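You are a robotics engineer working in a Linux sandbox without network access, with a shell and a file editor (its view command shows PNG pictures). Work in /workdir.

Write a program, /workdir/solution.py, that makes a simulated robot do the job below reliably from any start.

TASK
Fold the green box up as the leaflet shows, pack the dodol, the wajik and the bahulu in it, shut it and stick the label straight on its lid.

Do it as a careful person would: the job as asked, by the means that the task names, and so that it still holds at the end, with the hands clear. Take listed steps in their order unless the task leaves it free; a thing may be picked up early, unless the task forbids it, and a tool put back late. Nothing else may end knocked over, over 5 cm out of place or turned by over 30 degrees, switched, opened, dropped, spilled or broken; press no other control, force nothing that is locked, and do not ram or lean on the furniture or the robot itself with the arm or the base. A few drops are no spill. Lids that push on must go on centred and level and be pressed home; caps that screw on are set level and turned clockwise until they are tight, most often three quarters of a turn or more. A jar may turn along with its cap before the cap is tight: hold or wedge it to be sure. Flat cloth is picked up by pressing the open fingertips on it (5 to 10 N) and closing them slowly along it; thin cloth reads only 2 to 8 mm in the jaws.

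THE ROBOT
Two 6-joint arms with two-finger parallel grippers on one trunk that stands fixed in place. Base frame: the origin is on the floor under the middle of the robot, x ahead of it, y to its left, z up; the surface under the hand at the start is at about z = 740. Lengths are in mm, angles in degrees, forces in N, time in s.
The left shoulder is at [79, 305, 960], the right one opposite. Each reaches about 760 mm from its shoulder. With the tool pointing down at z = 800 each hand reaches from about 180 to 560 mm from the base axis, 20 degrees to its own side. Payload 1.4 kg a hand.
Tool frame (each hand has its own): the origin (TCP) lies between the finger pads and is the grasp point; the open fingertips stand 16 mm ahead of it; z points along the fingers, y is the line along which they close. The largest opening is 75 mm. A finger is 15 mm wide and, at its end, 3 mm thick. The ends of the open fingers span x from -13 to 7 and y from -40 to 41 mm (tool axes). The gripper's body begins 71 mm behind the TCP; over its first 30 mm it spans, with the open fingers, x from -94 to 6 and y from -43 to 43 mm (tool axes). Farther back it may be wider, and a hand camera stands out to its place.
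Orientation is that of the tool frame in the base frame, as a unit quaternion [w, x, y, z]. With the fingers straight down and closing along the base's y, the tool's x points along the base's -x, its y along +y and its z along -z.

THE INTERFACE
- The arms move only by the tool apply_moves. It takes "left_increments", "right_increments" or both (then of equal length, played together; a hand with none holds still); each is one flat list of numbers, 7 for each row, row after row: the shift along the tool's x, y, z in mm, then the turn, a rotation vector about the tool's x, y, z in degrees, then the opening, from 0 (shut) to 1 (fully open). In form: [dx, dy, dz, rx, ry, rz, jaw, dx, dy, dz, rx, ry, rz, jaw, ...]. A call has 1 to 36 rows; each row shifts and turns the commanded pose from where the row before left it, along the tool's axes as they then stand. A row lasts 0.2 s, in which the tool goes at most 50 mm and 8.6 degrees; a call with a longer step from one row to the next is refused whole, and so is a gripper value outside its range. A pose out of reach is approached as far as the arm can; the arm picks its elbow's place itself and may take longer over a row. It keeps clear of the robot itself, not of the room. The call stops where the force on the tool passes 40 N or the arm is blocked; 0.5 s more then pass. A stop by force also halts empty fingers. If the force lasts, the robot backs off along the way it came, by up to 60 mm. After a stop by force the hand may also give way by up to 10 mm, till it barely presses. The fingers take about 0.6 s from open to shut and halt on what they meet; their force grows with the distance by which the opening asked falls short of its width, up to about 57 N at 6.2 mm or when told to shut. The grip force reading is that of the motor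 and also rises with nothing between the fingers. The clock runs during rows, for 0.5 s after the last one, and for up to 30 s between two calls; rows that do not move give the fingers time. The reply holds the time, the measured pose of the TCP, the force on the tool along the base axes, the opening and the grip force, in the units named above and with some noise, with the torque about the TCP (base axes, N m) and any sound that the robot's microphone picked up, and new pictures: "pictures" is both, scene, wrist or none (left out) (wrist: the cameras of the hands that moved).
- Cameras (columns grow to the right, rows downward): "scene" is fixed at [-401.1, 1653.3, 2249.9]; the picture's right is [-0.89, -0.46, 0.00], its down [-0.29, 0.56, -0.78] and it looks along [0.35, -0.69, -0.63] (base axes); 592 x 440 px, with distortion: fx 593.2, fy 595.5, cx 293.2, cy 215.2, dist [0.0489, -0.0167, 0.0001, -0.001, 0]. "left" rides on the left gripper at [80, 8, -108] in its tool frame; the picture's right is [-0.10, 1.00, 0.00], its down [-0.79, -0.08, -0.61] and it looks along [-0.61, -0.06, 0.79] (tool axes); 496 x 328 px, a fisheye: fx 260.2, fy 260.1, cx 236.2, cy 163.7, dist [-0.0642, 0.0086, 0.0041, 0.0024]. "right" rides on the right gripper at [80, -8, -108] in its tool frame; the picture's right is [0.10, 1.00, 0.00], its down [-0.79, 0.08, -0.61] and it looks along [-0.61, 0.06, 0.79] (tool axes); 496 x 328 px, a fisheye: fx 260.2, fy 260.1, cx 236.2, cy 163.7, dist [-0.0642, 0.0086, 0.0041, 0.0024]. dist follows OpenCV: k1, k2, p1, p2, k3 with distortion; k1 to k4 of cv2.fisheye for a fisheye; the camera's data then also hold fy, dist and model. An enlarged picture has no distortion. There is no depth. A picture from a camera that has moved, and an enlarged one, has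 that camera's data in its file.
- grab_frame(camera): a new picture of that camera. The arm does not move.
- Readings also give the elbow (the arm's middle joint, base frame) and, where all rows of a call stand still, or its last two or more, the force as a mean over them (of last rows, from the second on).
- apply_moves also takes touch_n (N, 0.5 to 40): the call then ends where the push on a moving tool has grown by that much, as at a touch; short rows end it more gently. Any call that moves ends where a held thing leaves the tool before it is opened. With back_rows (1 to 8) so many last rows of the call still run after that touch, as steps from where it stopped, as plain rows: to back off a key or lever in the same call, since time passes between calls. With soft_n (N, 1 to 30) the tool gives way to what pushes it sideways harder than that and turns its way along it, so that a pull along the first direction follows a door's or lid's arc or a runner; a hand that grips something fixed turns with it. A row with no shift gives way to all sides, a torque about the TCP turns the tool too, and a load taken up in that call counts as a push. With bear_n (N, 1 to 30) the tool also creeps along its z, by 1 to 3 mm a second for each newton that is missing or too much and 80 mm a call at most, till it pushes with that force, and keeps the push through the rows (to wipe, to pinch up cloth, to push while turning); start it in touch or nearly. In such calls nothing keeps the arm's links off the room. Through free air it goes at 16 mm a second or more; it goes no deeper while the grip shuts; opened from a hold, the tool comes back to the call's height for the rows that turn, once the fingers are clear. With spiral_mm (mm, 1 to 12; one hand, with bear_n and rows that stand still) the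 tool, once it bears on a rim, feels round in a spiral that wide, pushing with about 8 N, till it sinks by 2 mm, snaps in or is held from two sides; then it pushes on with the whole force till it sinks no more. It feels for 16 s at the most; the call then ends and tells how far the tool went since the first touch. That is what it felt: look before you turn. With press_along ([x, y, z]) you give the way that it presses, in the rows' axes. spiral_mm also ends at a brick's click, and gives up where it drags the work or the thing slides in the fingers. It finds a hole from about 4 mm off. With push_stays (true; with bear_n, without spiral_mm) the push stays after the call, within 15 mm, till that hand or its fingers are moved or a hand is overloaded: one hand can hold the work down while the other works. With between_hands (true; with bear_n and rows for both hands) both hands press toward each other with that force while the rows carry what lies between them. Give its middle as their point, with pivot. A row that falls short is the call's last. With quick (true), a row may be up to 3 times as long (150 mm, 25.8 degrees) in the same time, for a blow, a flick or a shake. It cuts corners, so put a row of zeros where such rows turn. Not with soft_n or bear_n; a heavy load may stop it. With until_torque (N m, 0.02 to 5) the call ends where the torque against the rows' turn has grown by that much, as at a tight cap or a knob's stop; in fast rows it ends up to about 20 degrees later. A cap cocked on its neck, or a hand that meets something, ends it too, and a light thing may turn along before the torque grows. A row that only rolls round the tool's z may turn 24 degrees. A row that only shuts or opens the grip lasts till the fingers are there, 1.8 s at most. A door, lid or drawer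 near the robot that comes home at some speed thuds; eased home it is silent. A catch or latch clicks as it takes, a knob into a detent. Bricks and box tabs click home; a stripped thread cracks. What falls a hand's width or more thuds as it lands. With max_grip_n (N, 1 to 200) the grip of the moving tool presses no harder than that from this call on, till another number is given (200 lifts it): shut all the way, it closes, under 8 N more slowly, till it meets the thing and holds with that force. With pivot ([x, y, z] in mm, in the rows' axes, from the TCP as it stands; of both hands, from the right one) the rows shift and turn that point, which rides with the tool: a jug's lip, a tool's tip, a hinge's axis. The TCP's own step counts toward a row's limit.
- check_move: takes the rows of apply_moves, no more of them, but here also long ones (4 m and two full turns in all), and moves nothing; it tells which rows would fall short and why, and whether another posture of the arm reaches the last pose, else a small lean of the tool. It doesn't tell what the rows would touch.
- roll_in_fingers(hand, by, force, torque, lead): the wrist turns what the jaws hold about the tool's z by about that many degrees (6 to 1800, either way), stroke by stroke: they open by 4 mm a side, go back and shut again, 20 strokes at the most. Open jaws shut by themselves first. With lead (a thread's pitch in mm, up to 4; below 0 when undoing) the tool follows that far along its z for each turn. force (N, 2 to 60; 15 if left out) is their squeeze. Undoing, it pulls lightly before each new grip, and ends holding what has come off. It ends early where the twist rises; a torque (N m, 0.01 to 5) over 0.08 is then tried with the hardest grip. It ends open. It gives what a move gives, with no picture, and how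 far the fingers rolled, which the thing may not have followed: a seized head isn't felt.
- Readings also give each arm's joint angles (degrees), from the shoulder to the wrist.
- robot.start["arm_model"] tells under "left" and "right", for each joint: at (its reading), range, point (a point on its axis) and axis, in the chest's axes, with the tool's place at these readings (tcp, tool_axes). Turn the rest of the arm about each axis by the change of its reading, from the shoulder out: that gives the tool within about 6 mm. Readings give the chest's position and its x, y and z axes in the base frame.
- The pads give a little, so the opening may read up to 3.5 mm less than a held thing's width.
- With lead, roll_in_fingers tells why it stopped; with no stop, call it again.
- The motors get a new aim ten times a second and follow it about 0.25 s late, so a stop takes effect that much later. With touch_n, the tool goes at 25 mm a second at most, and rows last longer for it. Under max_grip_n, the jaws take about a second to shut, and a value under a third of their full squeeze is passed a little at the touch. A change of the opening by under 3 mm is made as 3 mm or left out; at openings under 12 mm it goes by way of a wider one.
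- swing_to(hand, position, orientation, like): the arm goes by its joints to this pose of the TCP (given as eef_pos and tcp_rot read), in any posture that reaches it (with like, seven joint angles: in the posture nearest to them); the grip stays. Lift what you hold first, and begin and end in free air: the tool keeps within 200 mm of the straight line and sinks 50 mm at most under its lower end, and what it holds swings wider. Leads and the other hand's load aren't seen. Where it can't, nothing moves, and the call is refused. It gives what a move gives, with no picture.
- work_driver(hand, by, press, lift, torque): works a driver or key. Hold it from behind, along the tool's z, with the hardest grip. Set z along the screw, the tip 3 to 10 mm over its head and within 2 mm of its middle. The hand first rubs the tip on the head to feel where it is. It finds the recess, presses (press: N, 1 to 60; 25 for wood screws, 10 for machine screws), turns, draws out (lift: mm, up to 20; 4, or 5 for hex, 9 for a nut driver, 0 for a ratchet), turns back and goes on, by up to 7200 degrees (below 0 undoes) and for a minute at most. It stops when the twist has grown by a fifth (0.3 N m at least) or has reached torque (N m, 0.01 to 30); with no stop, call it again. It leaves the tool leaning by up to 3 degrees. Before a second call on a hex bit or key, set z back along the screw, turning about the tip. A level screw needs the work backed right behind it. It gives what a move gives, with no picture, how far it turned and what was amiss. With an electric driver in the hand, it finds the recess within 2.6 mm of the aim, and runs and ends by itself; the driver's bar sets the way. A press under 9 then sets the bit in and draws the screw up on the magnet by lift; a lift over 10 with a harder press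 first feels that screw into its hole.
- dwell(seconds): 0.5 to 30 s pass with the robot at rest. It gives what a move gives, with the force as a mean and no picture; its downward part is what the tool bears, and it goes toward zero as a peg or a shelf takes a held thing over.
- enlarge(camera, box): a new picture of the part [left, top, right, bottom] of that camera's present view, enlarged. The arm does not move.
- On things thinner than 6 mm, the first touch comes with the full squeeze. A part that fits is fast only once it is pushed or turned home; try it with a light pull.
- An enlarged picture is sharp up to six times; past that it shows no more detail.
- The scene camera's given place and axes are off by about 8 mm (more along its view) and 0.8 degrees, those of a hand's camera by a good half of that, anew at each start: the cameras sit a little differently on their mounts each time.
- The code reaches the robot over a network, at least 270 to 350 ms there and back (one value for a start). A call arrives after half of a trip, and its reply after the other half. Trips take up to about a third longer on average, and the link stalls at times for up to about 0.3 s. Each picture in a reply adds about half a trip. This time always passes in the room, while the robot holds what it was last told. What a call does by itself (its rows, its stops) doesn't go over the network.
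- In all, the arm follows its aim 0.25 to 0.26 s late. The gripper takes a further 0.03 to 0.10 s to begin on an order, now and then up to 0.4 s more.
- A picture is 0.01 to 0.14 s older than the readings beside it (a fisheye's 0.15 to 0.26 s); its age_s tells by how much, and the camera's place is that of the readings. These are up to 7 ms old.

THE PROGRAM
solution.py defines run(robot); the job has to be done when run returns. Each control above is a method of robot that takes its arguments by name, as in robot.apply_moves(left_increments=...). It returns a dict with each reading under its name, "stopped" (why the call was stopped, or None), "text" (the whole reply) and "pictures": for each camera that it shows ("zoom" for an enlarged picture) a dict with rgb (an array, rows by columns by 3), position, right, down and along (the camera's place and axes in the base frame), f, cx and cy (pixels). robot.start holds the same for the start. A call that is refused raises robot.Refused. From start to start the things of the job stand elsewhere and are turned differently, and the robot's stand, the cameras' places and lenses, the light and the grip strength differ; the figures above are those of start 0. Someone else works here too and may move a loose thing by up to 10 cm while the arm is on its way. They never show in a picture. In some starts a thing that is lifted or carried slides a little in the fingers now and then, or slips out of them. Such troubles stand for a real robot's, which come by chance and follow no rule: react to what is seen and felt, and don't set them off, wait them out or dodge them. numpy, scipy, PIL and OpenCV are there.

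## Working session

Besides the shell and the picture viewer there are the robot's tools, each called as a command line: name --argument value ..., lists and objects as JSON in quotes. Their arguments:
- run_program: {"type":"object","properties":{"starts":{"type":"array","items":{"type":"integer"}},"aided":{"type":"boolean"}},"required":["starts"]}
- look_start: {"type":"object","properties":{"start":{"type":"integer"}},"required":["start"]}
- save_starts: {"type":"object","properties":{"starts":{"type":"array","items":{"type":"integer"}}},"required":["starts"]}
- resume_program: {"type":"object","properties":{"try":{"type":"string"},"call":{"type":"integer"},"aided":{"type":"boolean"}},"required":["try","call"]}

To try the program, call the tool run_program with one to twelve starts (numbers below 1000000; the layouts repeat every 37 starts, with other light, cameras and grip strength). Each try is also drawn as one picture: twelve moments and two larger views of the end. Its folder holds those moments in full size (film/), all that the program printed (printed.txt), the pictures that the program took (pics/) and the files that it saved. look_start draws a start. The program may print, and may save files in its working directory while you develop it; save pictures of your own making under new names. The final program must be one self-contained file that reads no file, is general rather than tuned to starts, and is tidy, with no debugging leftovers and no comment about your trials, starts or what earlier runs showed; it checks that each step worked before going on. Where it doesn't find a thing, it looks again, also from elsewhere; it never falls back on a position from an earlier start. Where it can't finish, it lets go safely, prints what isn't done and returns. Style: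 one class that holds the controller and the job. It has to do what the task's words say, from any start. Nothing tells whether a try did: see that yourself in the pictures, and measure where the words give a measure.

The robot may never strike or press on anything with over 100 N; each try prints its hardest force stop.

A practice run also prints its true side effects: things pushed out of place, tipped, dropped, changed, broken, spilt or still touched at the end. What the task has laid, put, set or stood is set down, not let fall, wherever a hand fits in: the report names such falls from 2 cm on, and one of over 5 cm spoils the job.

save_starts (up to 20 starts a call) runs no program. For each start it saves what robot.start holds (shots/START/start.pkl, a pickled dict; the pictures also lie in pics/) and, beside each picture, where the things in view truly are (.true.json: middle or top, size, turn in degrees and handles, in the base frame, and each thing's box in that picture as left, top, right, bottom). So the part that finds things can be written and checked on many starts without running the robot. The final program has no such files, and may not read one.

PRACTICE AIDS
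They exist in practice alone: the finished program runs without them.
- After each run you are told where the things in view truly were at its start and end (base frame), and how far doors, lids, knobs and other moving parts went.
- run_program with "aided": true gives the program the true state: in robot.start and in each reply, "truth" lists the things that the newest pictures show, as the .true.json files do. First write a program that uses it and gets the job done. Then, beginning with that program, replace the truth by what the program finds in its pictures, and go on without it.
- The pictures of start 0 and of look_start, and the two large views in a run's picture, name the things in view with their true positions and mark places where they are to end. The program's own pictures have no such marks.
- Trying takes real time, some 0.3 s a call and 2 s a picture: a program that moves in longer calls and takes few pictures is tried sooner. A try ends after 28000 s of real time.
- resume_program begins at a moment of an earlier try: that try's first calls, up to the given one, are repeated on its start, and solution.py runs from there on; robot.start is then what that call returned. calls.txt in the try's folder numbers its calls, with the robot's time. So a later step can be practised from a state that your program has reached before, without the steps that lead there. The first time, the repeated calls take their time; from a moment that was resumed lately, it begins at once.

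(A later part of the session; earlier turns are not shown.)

```bash
cd /workdir/sim; cat par.py; sed -n 20,100p sim.py | cut -c1-260; cat tr.py | cut -c1-220
```

```text
CARD_DENSITY, MU_CARD, MU_FINGER, MU_PAD, PAD, IMPRATIO, LIMITS, INNER_END = 230, .5, .55, 1.0, 30, 10, (-150, 170), 227.5
MU_PAD = float(os.environ.get('MU', MU_PAD))
FEEDER_OFF = (0, 42.5, -75)
FEEDER = [(cube((-59, -59, 0), (59, 61, 74.9)), (50, 52, 58))]
LEAFLETS = {}
LEAFLET = [(carry(swing(np.zeros(3), Y, 25.), cube((0, -150, 0), (4, 150, 220))), (200, 200, 195))]
def crease(s, a, dt):
    p = s.peak = np.clip(s.peak, a - 15, a + 15); s.peak += (a - p) * dt / 10 * (abs(a - .6 * p) > .4 * abs(p) + 6)
    s.m.qpos_spring[s.ca] = np.radians(.6 * s.peak) if not RATCHET else np.radians(ratchet(s, a, dt)); s.m.jnt_stiffness[s.cj] = 0.75e-3 * s.clen * [5 if "top" in k else 1 for k in s.cn]
RATCHET = True
def ratchet(s, a, dt):
    r = s.rest
    r = np.where(a > 15, np.maximum(r, .6 * (a - 15)), np.where(a < -15, np.minimum(r, .6 * (a + 15)), r))
    r = r + np.where(a > 0, np.maximum(.6 * a - r, 0), np.minimum(.6 * a - r, 0)) * dt / 10 * (abs(a - r) > 4)
    r = np.minimum(r, a + 38); s.rest = r; return r
def extras(s):
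    m, d = s.m, s.d
    for h in HANDS:
        e = m.equality(h + ' tab').id
        if not d.eq_active[e]:
            p = np.array([-SIDE[h] * 227.5, 0, 1.5]); w = carry(inv(s.B('floor')) @ s.B(h + ' inner'), p)
            if abs(w[0]) > 89 and w[2] < 6.5 and abs(w[0]) < 100:
                m.eq_data[e, :3] = p / 1e3; m.eq_data[e, 3:6] = w / 1e3; d.eq_active[e] = 1; s.sounds.append('click')
    st = vars(s).setdefault('lab', ['feeder', s.label0])
    for h in HANDS:
        T = s.B(h); w = d.joint(h + 'f1').qpos[0] * 2e3
        if st[0] == 'feeder' and w < 1.5 and norm(T[:3, 3] - carry(st[1], (0, -25, 0))) < 12: st[0] = h
        elif st[0] == h:
            st[1] = T @ pose(np.c_[X, Z, -Y], (0, 0, 23))
            if w > 8: st[:] = 'lid', pose(aimed(Z, np.cross(T[:3, 2], Z)), T[:3, 3] * (1, 1, 0) + unit(T[:3, 2] * (1, 1, 0)) * 23 + Z * (743.3 if T[2, 3] < 775 else 806.5))
    a = m.jnt_qposadr[m.body('label').jntadr[0]]; d.qpos[a:a + 3] = st[1][:3, 3] / 1e3; d.qpos[a + 3:a + 7] = Rotation.from_matrix(st[1][:3, :3]).as_quat()[[3, 0, 1, 2]]; a = m.jnt_dofadr[m.body('label').jntadr[0]]; d.qvel[a:a + 6] = 0
        def geom(body, name, V, rgb, mu=.5, mass=None, ct=(1, 1), extra=''):
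            V = np.array(V, float); H = ConvexHull(V); k = len(s.meshes); s.meshes.append(f'<mesh name="m{k}" vertex="{S(V[H.vertices] / 1e3)}"/>')
            if rgb is not None:
                for eq in np.unique(H.equations.round(4), axis=0):
                    F = V[abs(V @ eq[:3] + eq[3]) < .06]; c = F.mean(0); u = unit(F[0] - c); F = F[np.argsort(np.arctan2((F - c) @ np.cross(eq[:3], u), (F - c) @ u))]
                    s.polys.append((body, F, eq[:3], np.array(rgb, float)))
            lo, hi = V.min(0), V.max(0); isbox = abs(H.volume - np.prod(hi - lo)) < 1e-3 * H.volume
            shape = f'type="box" pos="{S((lo + hi) / 2e3)}" size="{S((hi - lo) / 2e3)}"' if isbox else f'type="mesh" mesh="m{k}"'
            return f'<geom name="{name}#{k}" {shape} friction="{mu} .005 .0001" mass="{mass if mass is not None else H.volume * 1e-9 * CARD_DENSITY}" contype="{ct[0]}" conaffinity="{ct[1]}" {extra}/>'
        X_ = '<geom name="table#" type="plane" pos="0 0 .74" size="2 2 .1" friction=".55 .005 .0001" contype="1" conaffinity="7"/>'
        s.polys.append(('world', cube((120, -900, 740), (1000, 900, 740))[[0, 2, 6, 4]], Z, np.array((165, 165, 170.))))
        X_ += geom('world', 'plate', cube(PLATE[0], PLATE[1]), (45, 45, 50), ct=(1, 7))
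        lab = T.get('label', dict(centre=[400, -380, 815], yaw=-90)); s.label0 = L = planar(*lab['centre'][:2], lab['yaw'], 815)
        s.feeder = F = L @ shift(FEEDER_OFF)
        for V, rgb in FEEDER: X_ += geom('world', 'feeder', carry(F, V), rgb, ct=(1, 7))
        s.leaflet = LF = planar(*LEAFLETS.get(n, (720, 0, 0)))
        for V, rgb in LEAFLET: X_ += geom('world', 'leaflet', carry(LF, V), rgb, ct=(1, 7))
        s.err, act, eq = {}, '', ''
        for h in HANDS:
            a = P.arms[h]; s.err[h] = e = R.normal(0, 1, 24) * np.r_[[2.2] * 6, .5, .5, .5, 10, 10, 3, .3, .3, .3, 3, 2.5, 5, [0] * 6] + ARM_MEAN
            X_ += f'<body {PQ(P.base(a, e))}>'
            for i in range(6):
                X_ += f'<body name="{h}{i}" gravcomp="1"><inertial pos="{S(a.points[min(i + 1, 5)] / 1e3)}" mass="{(.3, .6, .6, .3, .2, .5)[i]}" diaginertia=".002 .002 .002"/><joint name="{h}{i}" pos="{S(a.points[i] / 1e3)}" axis="{S(a.axes[i])}" damping="{(6,
                act += f'<position name="{h}{i}" joint="{h}{i}" kp="{np.degrees(1 / (SOFTNESS[i] * R.uniform(.96, 1.04) + GIVE[i]))}"/>'
            X_ += f'<body name="{h}" {PQ(a.tool)} gravcomp="1">'; D = (38, 38, 42); c = (2, 1 + 4)
            X_ += geom(h, h + ' palm', cube((-94, -43, -108), (6, 43, -86)), D, mass=.1, ct=c) + geom(h, h + ' motor', prism([(-44 + 28.5 * cos(k), 28.5 * sin(k)) for k in range(0, 360, 45)], -211, -108), D, mass=.1, ct=c)
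            X_ += geom(h, h + ' camera', cube((74, 8 * SIDE[h] - 11, -147), (97, 8 * SIDE[h] + 11, -125)), None, mass=.02, ct=c) + geom(h, h + ' stalk', cube((-20, -4, -146), (80, 4, -138)), None, mass=.02, ct=c)
            for sg in (1, -1):
                b = f'{h}f{sg}'; m = np.array((1, sg, 1))
                X_ += f'<body name="{b}" gravcomp="1"><joint name="{b}" type="slide" axis="0 {sg} 0" range="-.001 .0375" damping="60" armature=".5"/>'
                lv = lambda z, x, t: [(u, v, z) for u in (x, 6.3) for v in (.3, t)]
                X_ += geom(b, h + ' finger', np.array(lv(0, -7, 2.7) + lv(-28, -28, 7)) * m, D, MU_FINGER, .02, c, 'priority="1" solimp=".99 .999 .0005"') + geom(b, h + ' finger', np.array(lv(-28, -28, 7) + lv(-74, -62, 24.5)) * m, D, MU_FINGER, .02, c, 'prior
                X_ += geom(b, h + ' pad', np.array([(u, v, z) for z, x in ((-.5, -6.5), (-PAD, -6.5 - .7 * PAD)) for u in (x, 6) for v in (0, 1)]) * m, None, MU_PAD, .005, c, 'priority="2" condim="4" solimp=".99 .999 .0005"') + '</body>'
            X_ += '</body>' * 8; eq += f'<joint joint1="{h}f1" joint2="{h}f-1" solref=".004 1" solimp=".99 .999 .001"/>'
            act += f'<position name="{h}jaw" joint="{h}f1" kp="36000" forcerange="-80 80"/>'
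        G = (38, 98, 62)
        def panel(name):
            p = P.panels[name]; o = p.outline; x = f'<body name="{name}">' if p.parent else f'<body name="floor" {PQ(planar(*T["green box"]["centre"][:2], T["green box"]["yaw"]))}><freejoint/>'
            if p.parent:
                x += f'<joint name="{name}" pos="{S(p.hinge / 1e3)}" axis="{S(p.axis)}" range="{-2 if name == "lid" else LIMITS[0]} {178 if name == "tuck" else LIMITS[1]}" damping=".002" armature="2e-5" stiffness=".1" solreflimit=".004 1"/>'
            if name == 'front': parts = [cube((-97, -117.3, 0), (-11, -54.1, 3)), cube((11, -117.3, 0), (97, -54.1, 3)), cube((-11, -107, 0), (11, -54.1, 3))]
            elif name == 'floor': parts = [cube((-98.3, -54.1, 0), (98.3, 54.1, 3))]
            elif 'inner' in name: parts = [prism(np.clip(o, -INNER_END, INNER_END), 0, 3)]
            else: parts = [prism(o, 0, 3)]
            x += ''.join(geom(name, name, V, G, MU_CARD, ct=(4, 7)) for V in parts)
            if name == 'floor':
                for sx in (1, -1):
                    for sy in (1, -1): s.polys.append((name, np.c_[np.array(SLOT[:4]) * (sx, sy), [3.05] * 4], Z, np.array((110, 112, 115.))))
            if 'inner' in name:
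                for sy in (1, -1): s.polys += [(name, np.array([(x_ * p.way[0], y * sy, z) for x_, y in ((INNER_END, 18.5), (232, 18.5), (232, 38.5), (INNER_END, 38.5))]), Z * np.sign(z - 1), np.array(G, float)) for z in (0, 3)]
            return x + ''.join(panel(k) for k, v in P.panels.items() if v.parent == name) + '</body>'
        X_ += panel('floor')
        for i, (k, rgb, m) in enumerate((('dodol', (70, 42, 28), .08), ('wajik', (205, 165, 60), .07), ('bahulu', (150, 35, 45), .02))):
            t = T.get(k, dict(centre=[300 + 110 * i, 480], yaw=40 * i))
            X_ += f'<body name="{k}" {PQ(planar(*t["centre"][:2], t["yaw"], 749.1))}><freejoint/>' + geom(k, k, cube((-23, -42.5, -9), (23, 42.5, 9)), rgb, .6, m, (4, 7)) + '</body>'
            s.polys.append((k, cube((-17, -19, 9.1), (17, 19, 9.1))[[0, 2, 6, 4]], Z, np.array((215, 212, 200.))))
        X_ += f'<body name="label" gravcomp="1" {PQ(L)}><freejoint/><inertial pos="0 0 0" mass=".002" diaginertia="1e-5 1e-5 1e-5"/>' + geom('label', 'label', cube((-30, -40, 0.1), (30, 40, .7)), (225, 220, 205), .8, .002, (0, 0)) + '</body>'
        eq += ''
        for h in HANDS: eq += f'<connect name="{h} tab" body1="{h} inner" body2="floor" anchor="0 0 0" active="false" solref=".005 1"/>'
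        s.m = m = mj.MjModel.from_xml_string(f'<mujoco><compiler angle="degree" autolimits="true"/><option timestep=".002" integrator="implicitfast" cone="elliptic" impratio="{IMPRATIO}" noslip_iterations="4"><flag multiccd="enable"/></option><default><geom so
        s.d = d = mj.MjData(m); s.ja = {h: np.array([m.joint(f'{h}{i}').qposadr[0] for i in range(6)]) for h in HANDS}
        s.cn = list(P.panels)[1:]; s.cj = np.array([m.joint(k).id for k in s.cn]); s.ca = m.jnt_qposadr[s.cj]
        s.clen = np.array([P.panels[k].length for k in s.cn]) * R.uniform(.8, 1.25); s.rest = np.zeros(len(s.cn)); s.peak = np.zeros(len(s.cn))
        s.cmd, s.aim, s.jaw, s.grip, s.jawnow, s.hist, s.sounds, s.frames = {}, {}, dict.fromkeys(HANDS, 1.), dict.fromkeys(HANDS, 57.), dict.fromkeys(HANDS, 1.), [], [], []
        for h in HANDS:
            s.cmd[h] = P.read_pose(h) @ shift(0, 0, -TIP); s.aim[h] = q = P.joints(h); d.qpos[s.ja[h]] = np.radians(q - P.arms[h].at + s.offset(h, q))
            for sg in (1, -1): d.joint(f'{h}f{sg}').qpos = .0375
        s.rays = {}; s.gname = [m.geom(i).name.split('#')[0] for i in range(m.ngeom)]; s.pinch = {}; s.cpu = time.process_time(); s.calls = 0; s.hooks = []
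        s.idle(.5); s.start = dict(s.reply(HANDS), arm_model=st['arm_model']); s.start['pictures']['scene'] = st['pictures']['scene']
    def __getstate__(s): return {k: v for k, v in s.__dict__.items() if k not in ('P', 'rays', 'frames')}
    def __setstate__(s, v): s.__dict__.update(v); s.P = Packer(SimpleNamespace(start=s.st0)); s.rays = {}; s.frames = []; s.cpu = time.process_time()
    def offset(s, h, q): return s.err[h][:6] + s.err[h][18:] * s.P.torques(s.P.arms[h], q)
    def q(s, h): q = np.degrees(s.d.qpos[s.ja[h]]) + s.P.arms[h].at; i = s.m.actuator(h + '0').id; return q - s.offset(h, q - s.err[h][:6]) + GIVE * s.d.actuator_force[i:i + 6]
    def B(s, name): b = s.d.body(name); return pose(b.xmat.reshape(3, 3), b.xpos * 1e3)
    def warn(s, k, v=0):
        if v >= s.warned.get(k, -1) * 1.5 + .5 or k not in s.warned: s.warned[k] = v; print(f'   SIM t={s.d.time:.1f} call {s.calls}: {k} {v:.1f}', file=s.log if hasattr(s, 'log') else sys.stdout)
    def force(s, h):
        F = np.zeros(3); f = np.zeros(6)
        for i, c in enumerate(s.d.contact):
            a, b = (s.gname[g] for g in c.geom); pa, pb = (x.split()[0] == h and x.split()[-1] in ('finger', 'pad', 'palm', 'motor', 'camera', 'stalk') for x in (a, b))
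            if pa == pb: continue
"""Harness for single-step trials: from tr import *; p, r = fresh(start, angles, place)"""
import sys, os, time, pickle, traceback
os.environ['OPENBLAS_NUM_THREADS'] = '1'; sys.path.insert(0, '/workdir/sim'); import sim
from sim import *
d = '/workdir/sim/out/run_start9_' + os.environ.get('TAG', 't'); os.makedirs(d, exist_ok=True); os.chdir(d); open('prog.py', 'w').write(open('/workdir/solution.py').read()); sys.path.insert(0, d)
import prog
pre2 = dict(front=82); pre3 = dict(pre2, tuck=22); pre4 = dict(pre3, back=63, tuck=21); pre5 = dict(pre4, back=85); pre6 = dict(pre5, front_ear=70, back_ear=70)
pre6b = dict(pre6, inner=38, top=8); pre7 = dict(pre6, outer=90, top=90, inner=90, front=88, back=88, front_ear=90, back_ear=90); pre8 = dict(pre7, wing=86); pre9 = dict(pre8, tuck=88)
def fresh(n, angles, place, seed=0, clear=True):
    state, r, calls = pickle.load(open(f'/workdir/sim/out/run_start{n}/ck0.pkl', 'rb')); p = prog.Dev(r)
    p.__dict__.update({a: b for a, b in state.items() if a not in ('robot', 'panels', 'edges', 'hand', 'fingers', 'radii', 'rim')}); p.robot.n = calls; p.random = np.random.default_rng(seed)
    r.film = True; r.log = prog.OUT; [vars(a).setdefault('adrift', False) for a in p.arms.values()]
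    for name, v in angles.items():
        name = name.replace('_', ' ')
        for m in [name] if name in p.angles else ['left ' + name, 'right ' + name]: p.angles[m] = v; i = r.cn.index(m); r.d.qpos[r.ca[i]] = np.radians(v); r.rest[i] = v; p.unsure[m] = 3.
    for h in HANDS: p.park(h)
    def setb(body, P): a = r.m.jnt_qposadr[r.m.body(body).jntadr[0]]; r.d.qpos[a:a + 3] = P[:3, 3] / 1e3; r.d.qpos[a + 3:a + 7] = Rotation.from_matrix(P[:3, :3]).as_quat()[[3, 0, 1, 2]]
    r.setb = setb if False else None
    P = planar(*place, 740.05); setb('floor', inv(p.offset) @ P)
    if clear:
        for i, k in enumerate(prog.SWEETS): setb(k, planar(300 + 100 * i, 800, 0, 749.1)); p.note(k, None)
    r.d.qvel[:] = 0; mj.mj_forward(r.m, r.d); r.idle(1); p.box_places.append(np.array(place, float)); p.touched = True; p.adjust(); p.wait(.5); p.inspect('left', {})
    return p, r
def do(p, step, move=False):
    job = p.arrange(step, p.box)
    if not job: return None
    b0 = prog.true_place(p); ok = 'ok'
    try: job.step.run(job)
    except prog.Snag as e: ok = str(e)[:30]; p.recover(e)
    p.wait(.5); return job, ok, prog.true_place(p) - b0
def keep(r): pickle.dump(r.frames, open('frames.pkl', 'wb'))
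def resume(n, k, tag=''):
    state, r, calls = pickle.load(open(f'/workdir/sim/out/run_start{n}{tag}/ck{k}.pkl', 'rb')); p = prog.Dev(r)
    p.__dict__.update({a: b for a, b in state.items() if a not in ('robot', 'panels', 'edges', 'hand', 'fingers', 'radii', 'rim')}); p.robot.n = calls; r.film = True; r.log = prog.OUT
    return p, r
def show(views, name='/workdir/v/f.png', cols=3):
    ims = [np.uint8(v.rgb * (0.6 + 0.4 * v.free[..., None])) for v in views if v is not None]
    while len(ims) % cols: ims.append(ims[0] * 0)
    cv2.imwrite(name, np.vstack([np.hstack(ims[i:i + cols]) for i in range(0, len(ims), cols)])[..., ::-1])
```

```bash
cd /workdir/sim; cat go.py | cut -c1-200; python3 - <<'E'
s=open('sim.py').read()
s=s.replace("""elif name == 'floor': parts = [cube((-98.3, -54.1, 0), (98.3, 54.1, 3))]""",
"""elif name == 'floor': parts = [cube((-89, -54.1, 0), (89, 54.1, 3))] + [cube((min(u * a, u * b), c, 0), (max(u * a, u * b), e, 3)) for u in (1, -1) for a, b, c, e in ((94, 98.3, -54.1, 54.1), (89, 94, -54.1, -39.5), (89, 94, -17, 17), (89, 94, 39.5, 54.1))]""")
s=s.replace("""parts = [prism(np.clip(o, -INNER_END, INNER_END), 0, 3)]""","""parts = [prism(np.clip(o, -INNER_END, INNER_END), 0, 3)] + [cube((min(INNER_END * p.way[0], 232 * p.way[0]), y, 0), (max(INNER_END * p.way[0], 232 * p.way[0]), y + 20, 3)) for y in (-38.5, 18.5)]""")
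s=s.replace("""                X_ += geom(b, h + ' pad',""","""                if sg == 1: X_ += geom(b, h + ' finger', cube((-2, -34, -88), (8.4, 24, -81.7)), D, MU_FINGER, .005, c, 'priority="1" solimp=".99 .999 .0005"')
                X_ += geom(b, h + ' pad',""")
open('sim.py','w').write(s)
E
cd ..; cat > ex/x8.py <<'E'
def experiment(p, first=0): start_up(p); checkpoint(p, 0)
E
./mk.sh x8; cd sim; time timeout 500 python3 go.py 9 | tail -3; cd ..; ./mk.sh x2
```

```text
"""go.py start [checkpoint [state place [steps]]]: runs solution.py on my stand-in, in sim/out/run_startN (TAG=x: run_startN_x)"""
import sys, os, time
os.environ['OPENBLAS_NUM_THREADS'] = '1'; sys.path.insert(0, '/workdir/sim'); import sim, pickle, traceback
from sim import *
n = int(sys.argv[1]); src = open('/workdir/solution.py').read(); base = f'/workdir/sim/out/run_start{n}'
d = base + ('_' + os.environ['TAG'] if 'TAG' in os.environ else ''); os.makedirs(d, exist_ok=True); os.chdir(d); open('prog.py', 'w').write(src); sys.path.insert(0, d)
t = time.time(); import prog
pre2 = dict(front=82); pre3 = dict(pre2, tuck=22); pre4 = dict(pre3, back=63, tuck=28); pre5 = dict(pre4, back=85); pre6 = dict(pre5, front_ear=70, back_ear=70)
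pre6b = dict(pre6, inner=38, top=8); pre7 = dict(pre6, outer=90, top=90, inner=90, front=88, back=88, front_ear=90, back_ear=90); pre8 = dict(pre7, wing=86); pre9 = dict(pre8, tuck=52)
if len(sys.argv) > 2:
    k = int(sys.argv[2]); f = f'ck{k}.pkl'; state, r, calls = pickle.load(open(f if k and os.path.exists(f) else base + '/' + f, 'rb')); p = prog.Dev(r); p.__dict__.update({a: b for a, b in state.item
    if len(sys.argv) > 3:
        for name, v in eval(sys.argv[3]).items():
            name = name.replace('_', ' ')
            for m in [name] if name in p.angles else ['left ' + name, 'right ' + name]: p.angles[m] = v; i = r.cn.index(m); r.d.qpos[r.ca[i]] = np.radians(v); r.rest[i] = v; p.unsure[m] = 3.
        for h in HANDS: p.park(h)
        P = planar(*eval(sys.argv[4]), 740.05); a = r.m.jnt_qposadr[r.m.body('floor').jntadr[0]]; r.d.qpos[a:a + 3] = P[:3, 3] / 1e3; r.d.qpos[a + 3:a + 7] = Rotation.from_matrix(P[:3, :3]).as_quat()[
        r.d.qvel[:] = 0; mj.mj_forward(r.m, r.d); r.idle(1); p.box_places.append(np.array(eval(sys.argv[4]), float)); p.touched = True; p.adjust(); p.wait(.5); p.inspect('left', {})
        if len(sys.argv) > 5: prog.STEPS = int(sys.argv[5]) + vars(p).get("k", 0)
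else: r = sim.Robot(n)
r.film = True; r.log = prog.OUT
try: prog.experiment(p, k or .1) if len(sys.argv) > 2 else prog.run(r)
except Exception: prog.say(traceback.format_exc())
finally: pickle.dump(r.frames, open('frames.pkl', 'wb')); print(n, 'robot', round(r.d.time), 's; real', round(time.time() - t), 's; calls', r.calls)
9 robot 92 s; real 50 s; calls 40
real	0m50.699s
user	0m50.038s
sys	0m0.337s
```

```bash
cd /workdir/sim; nproc; cat lg.sh; for t in a b c; do (TAG=$t SEED=$(printf %d "'$t") timeout 400 python3 s2.py "dict(pre6,front=78,back=78,left_outer=50,left_inner=52,left_top=1,right_inner=25)" "(464,-57,-102)" 1 2>&1 | tail -3) & done; wait; for t in a b c; do grep -v "^  look" out/run_start9_$t/out.txt | cut -c1-330 | sed 's/| r tip.*w4[0-9.]* g0//; s/r[bf]e=[0-9.]*//g'; done
```

```text
2
sed -E 's/ (fw|bw|l[fboiw][a-z]{0,2}|r[a-z]{1,3}|llw)=(88|89|90|87|86|91)\.[0-9]//g' /workdir/sim/out/run_start9_$1/out.txt | grep -v '  look' | cut -c1-210 | tail -${2:-24}
  File "/workdir/sim/out/run_start9_b/prog.py", line 1986, in advance
    raise Snag("no step can be done with the box where it is")
prog.Snag: no step can be done with the box where it is
  File "/workdir/sim/out/run_start9_c/prog.py", line 1986, in advance
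    raise Snag("no step can be done with the box where it is")
prog.Snag: no step can be done with the box where it is
  File "/workdir/sim/out/run_start9_a/prog.py", line 1986, in advance
    raise Snag("no step can be done with the box where it is")
prog.Snag: no step can be done with the box where it is
   INSPECT False {'place': array([ 52.1, 171.1,  11.1])}
   INSPECT False {'place': array([ 52.1, 171.1,  11.1])}
   INSPECT False {'place': array([ 52.1, 171.1,  11.1])}
```

```bash
cd /workdir/sim; cat out/run_start9_a/out.txt | cut -c1-200; cat > /tmp/s3.py <<'E'
import sys; sys.path.insert(0,'/workdir/sim')
from tr import *
p, r = fresh(9, dict(pre6,front=78,back=78,left_outer=50,left_inner=52,left_top=1,right_inner=25), (464,-57,-102))
print(r.B('floor').round(1), p.box_places[-1], p.offset.round(1)); print(dict(zip(r.cn,np.degrees(r.d.qpos[r.ca]).round())))
st=p.roll_step('left'); print(st.gaps)
for h in HANDS: print(h, len(p.variants(st,h,planar(464,-57,-102),0,12)))
E
TAG=a timeout 200 python3 /tmp/s3.py
```

```text
  look left [44] NONE 3.4s
  look left [46] NONE 2.5s
  look right [49] NONE 4.1s
  look left [51] NONE 2.8s
  look left [53] NONE 2.7s
  look right [55] NONE 3.7s
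  look left [57] NONE 2.4s
  look left [59] NONE 3.1s
  look right [62] NONE 1.8s
   INSPECT False {'place': array([ 52.1, 171.1,  11.1])}
  look left [63] NONE 0.2s
[[  -0.4    0.2    0.9 1457.6]
 [  -0.9   -0.1   -0.4 2653.8]
 [   0.    -1.     0.2  793.9]
 [   0.     0.     0.     1. ]] [1491.9 2651.9 -113.1] [[ 1.   0.   0.   5.2]
 [-0.   1.   0.  14.2]
 [ 0.   0.   1.   0. ]
 [ 0.   0.   0.   1. ]]
{'front': np.float64(78.0), 'back': np.float64(76.0), 'lid': np.float64(0.0), 'tuck': np.float64(20.0), 'left front ear': np.float64(74.0), 'left back ear': np.float64(74.0), 'left outer': np.float64(46.0), 'left top': np.float64(1.0), 'left inner': np.float64(52.0), 'left wing': np.float64(0.0), 'right front ear': np.float64(70.0), 'right back ear': np.float64(70.0), 'right outer': np.float64(-0.0), 'right top': np.float64(-4.0), 'right inner': np.float64(25.0), 'right wing': np.float64(-0.0)}
{'left': array([3.7, 3.7, 3.7, 3.7, 2. , 2. ]), 'right': array([3.7, 3.7, 3.7, 3.7, 2. , 2. ])}
left 6
right 0
```

```bash
cd /workdir; ls; wc -l src/*.py
```

```text
an1.py
an10.py
an11.py
an12.py
an2.py
an20.py
an3.py
an4.py
an5.py
an6.py
an7.py
an8.py
an9.py
an9.txt
blk.py
cal9.pkl
ck.sh
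ckl.py
diag.py
dr.sh
dry.py
e1.py
e10.py
e11.py
e2.py
e3.py
e4.py
e5.py
e6.py
e7.py
e8.py
e9.py
ed.py
ex
feas.py
lay.py
lib0.py
lib1.py
m1.py
m2.py
m3.py
m4.py
m5.py
m6.py
m6b.py
m7.py
m8.py
many.sh
maps.py
maps2.py
mk.sh
mont.py
pics
pst.py
runs
sh.sh
shots
sim
sm.sh
smoke.py
solution.py
src
src_027
src_old026
src_pre_e2
st.sh
start0
stat.py
t1.py
t2.py
t3.py
t4.py
t5.py
t6.py
t7.py
t8.py
v
vis0.py
vw.py
   157 src/00_head.py
   117 src/01_const.py
   248 src/10_arm.py
   168 src/15_room.py
   429 src/20_vision.py
   171 src/25_things.py
   285 src/30_plan.py
   427 src/40_fold.py
   412 src/50_pack.py
    61 src/60_work.py
     4 src/99_run.py
  2479 total
```

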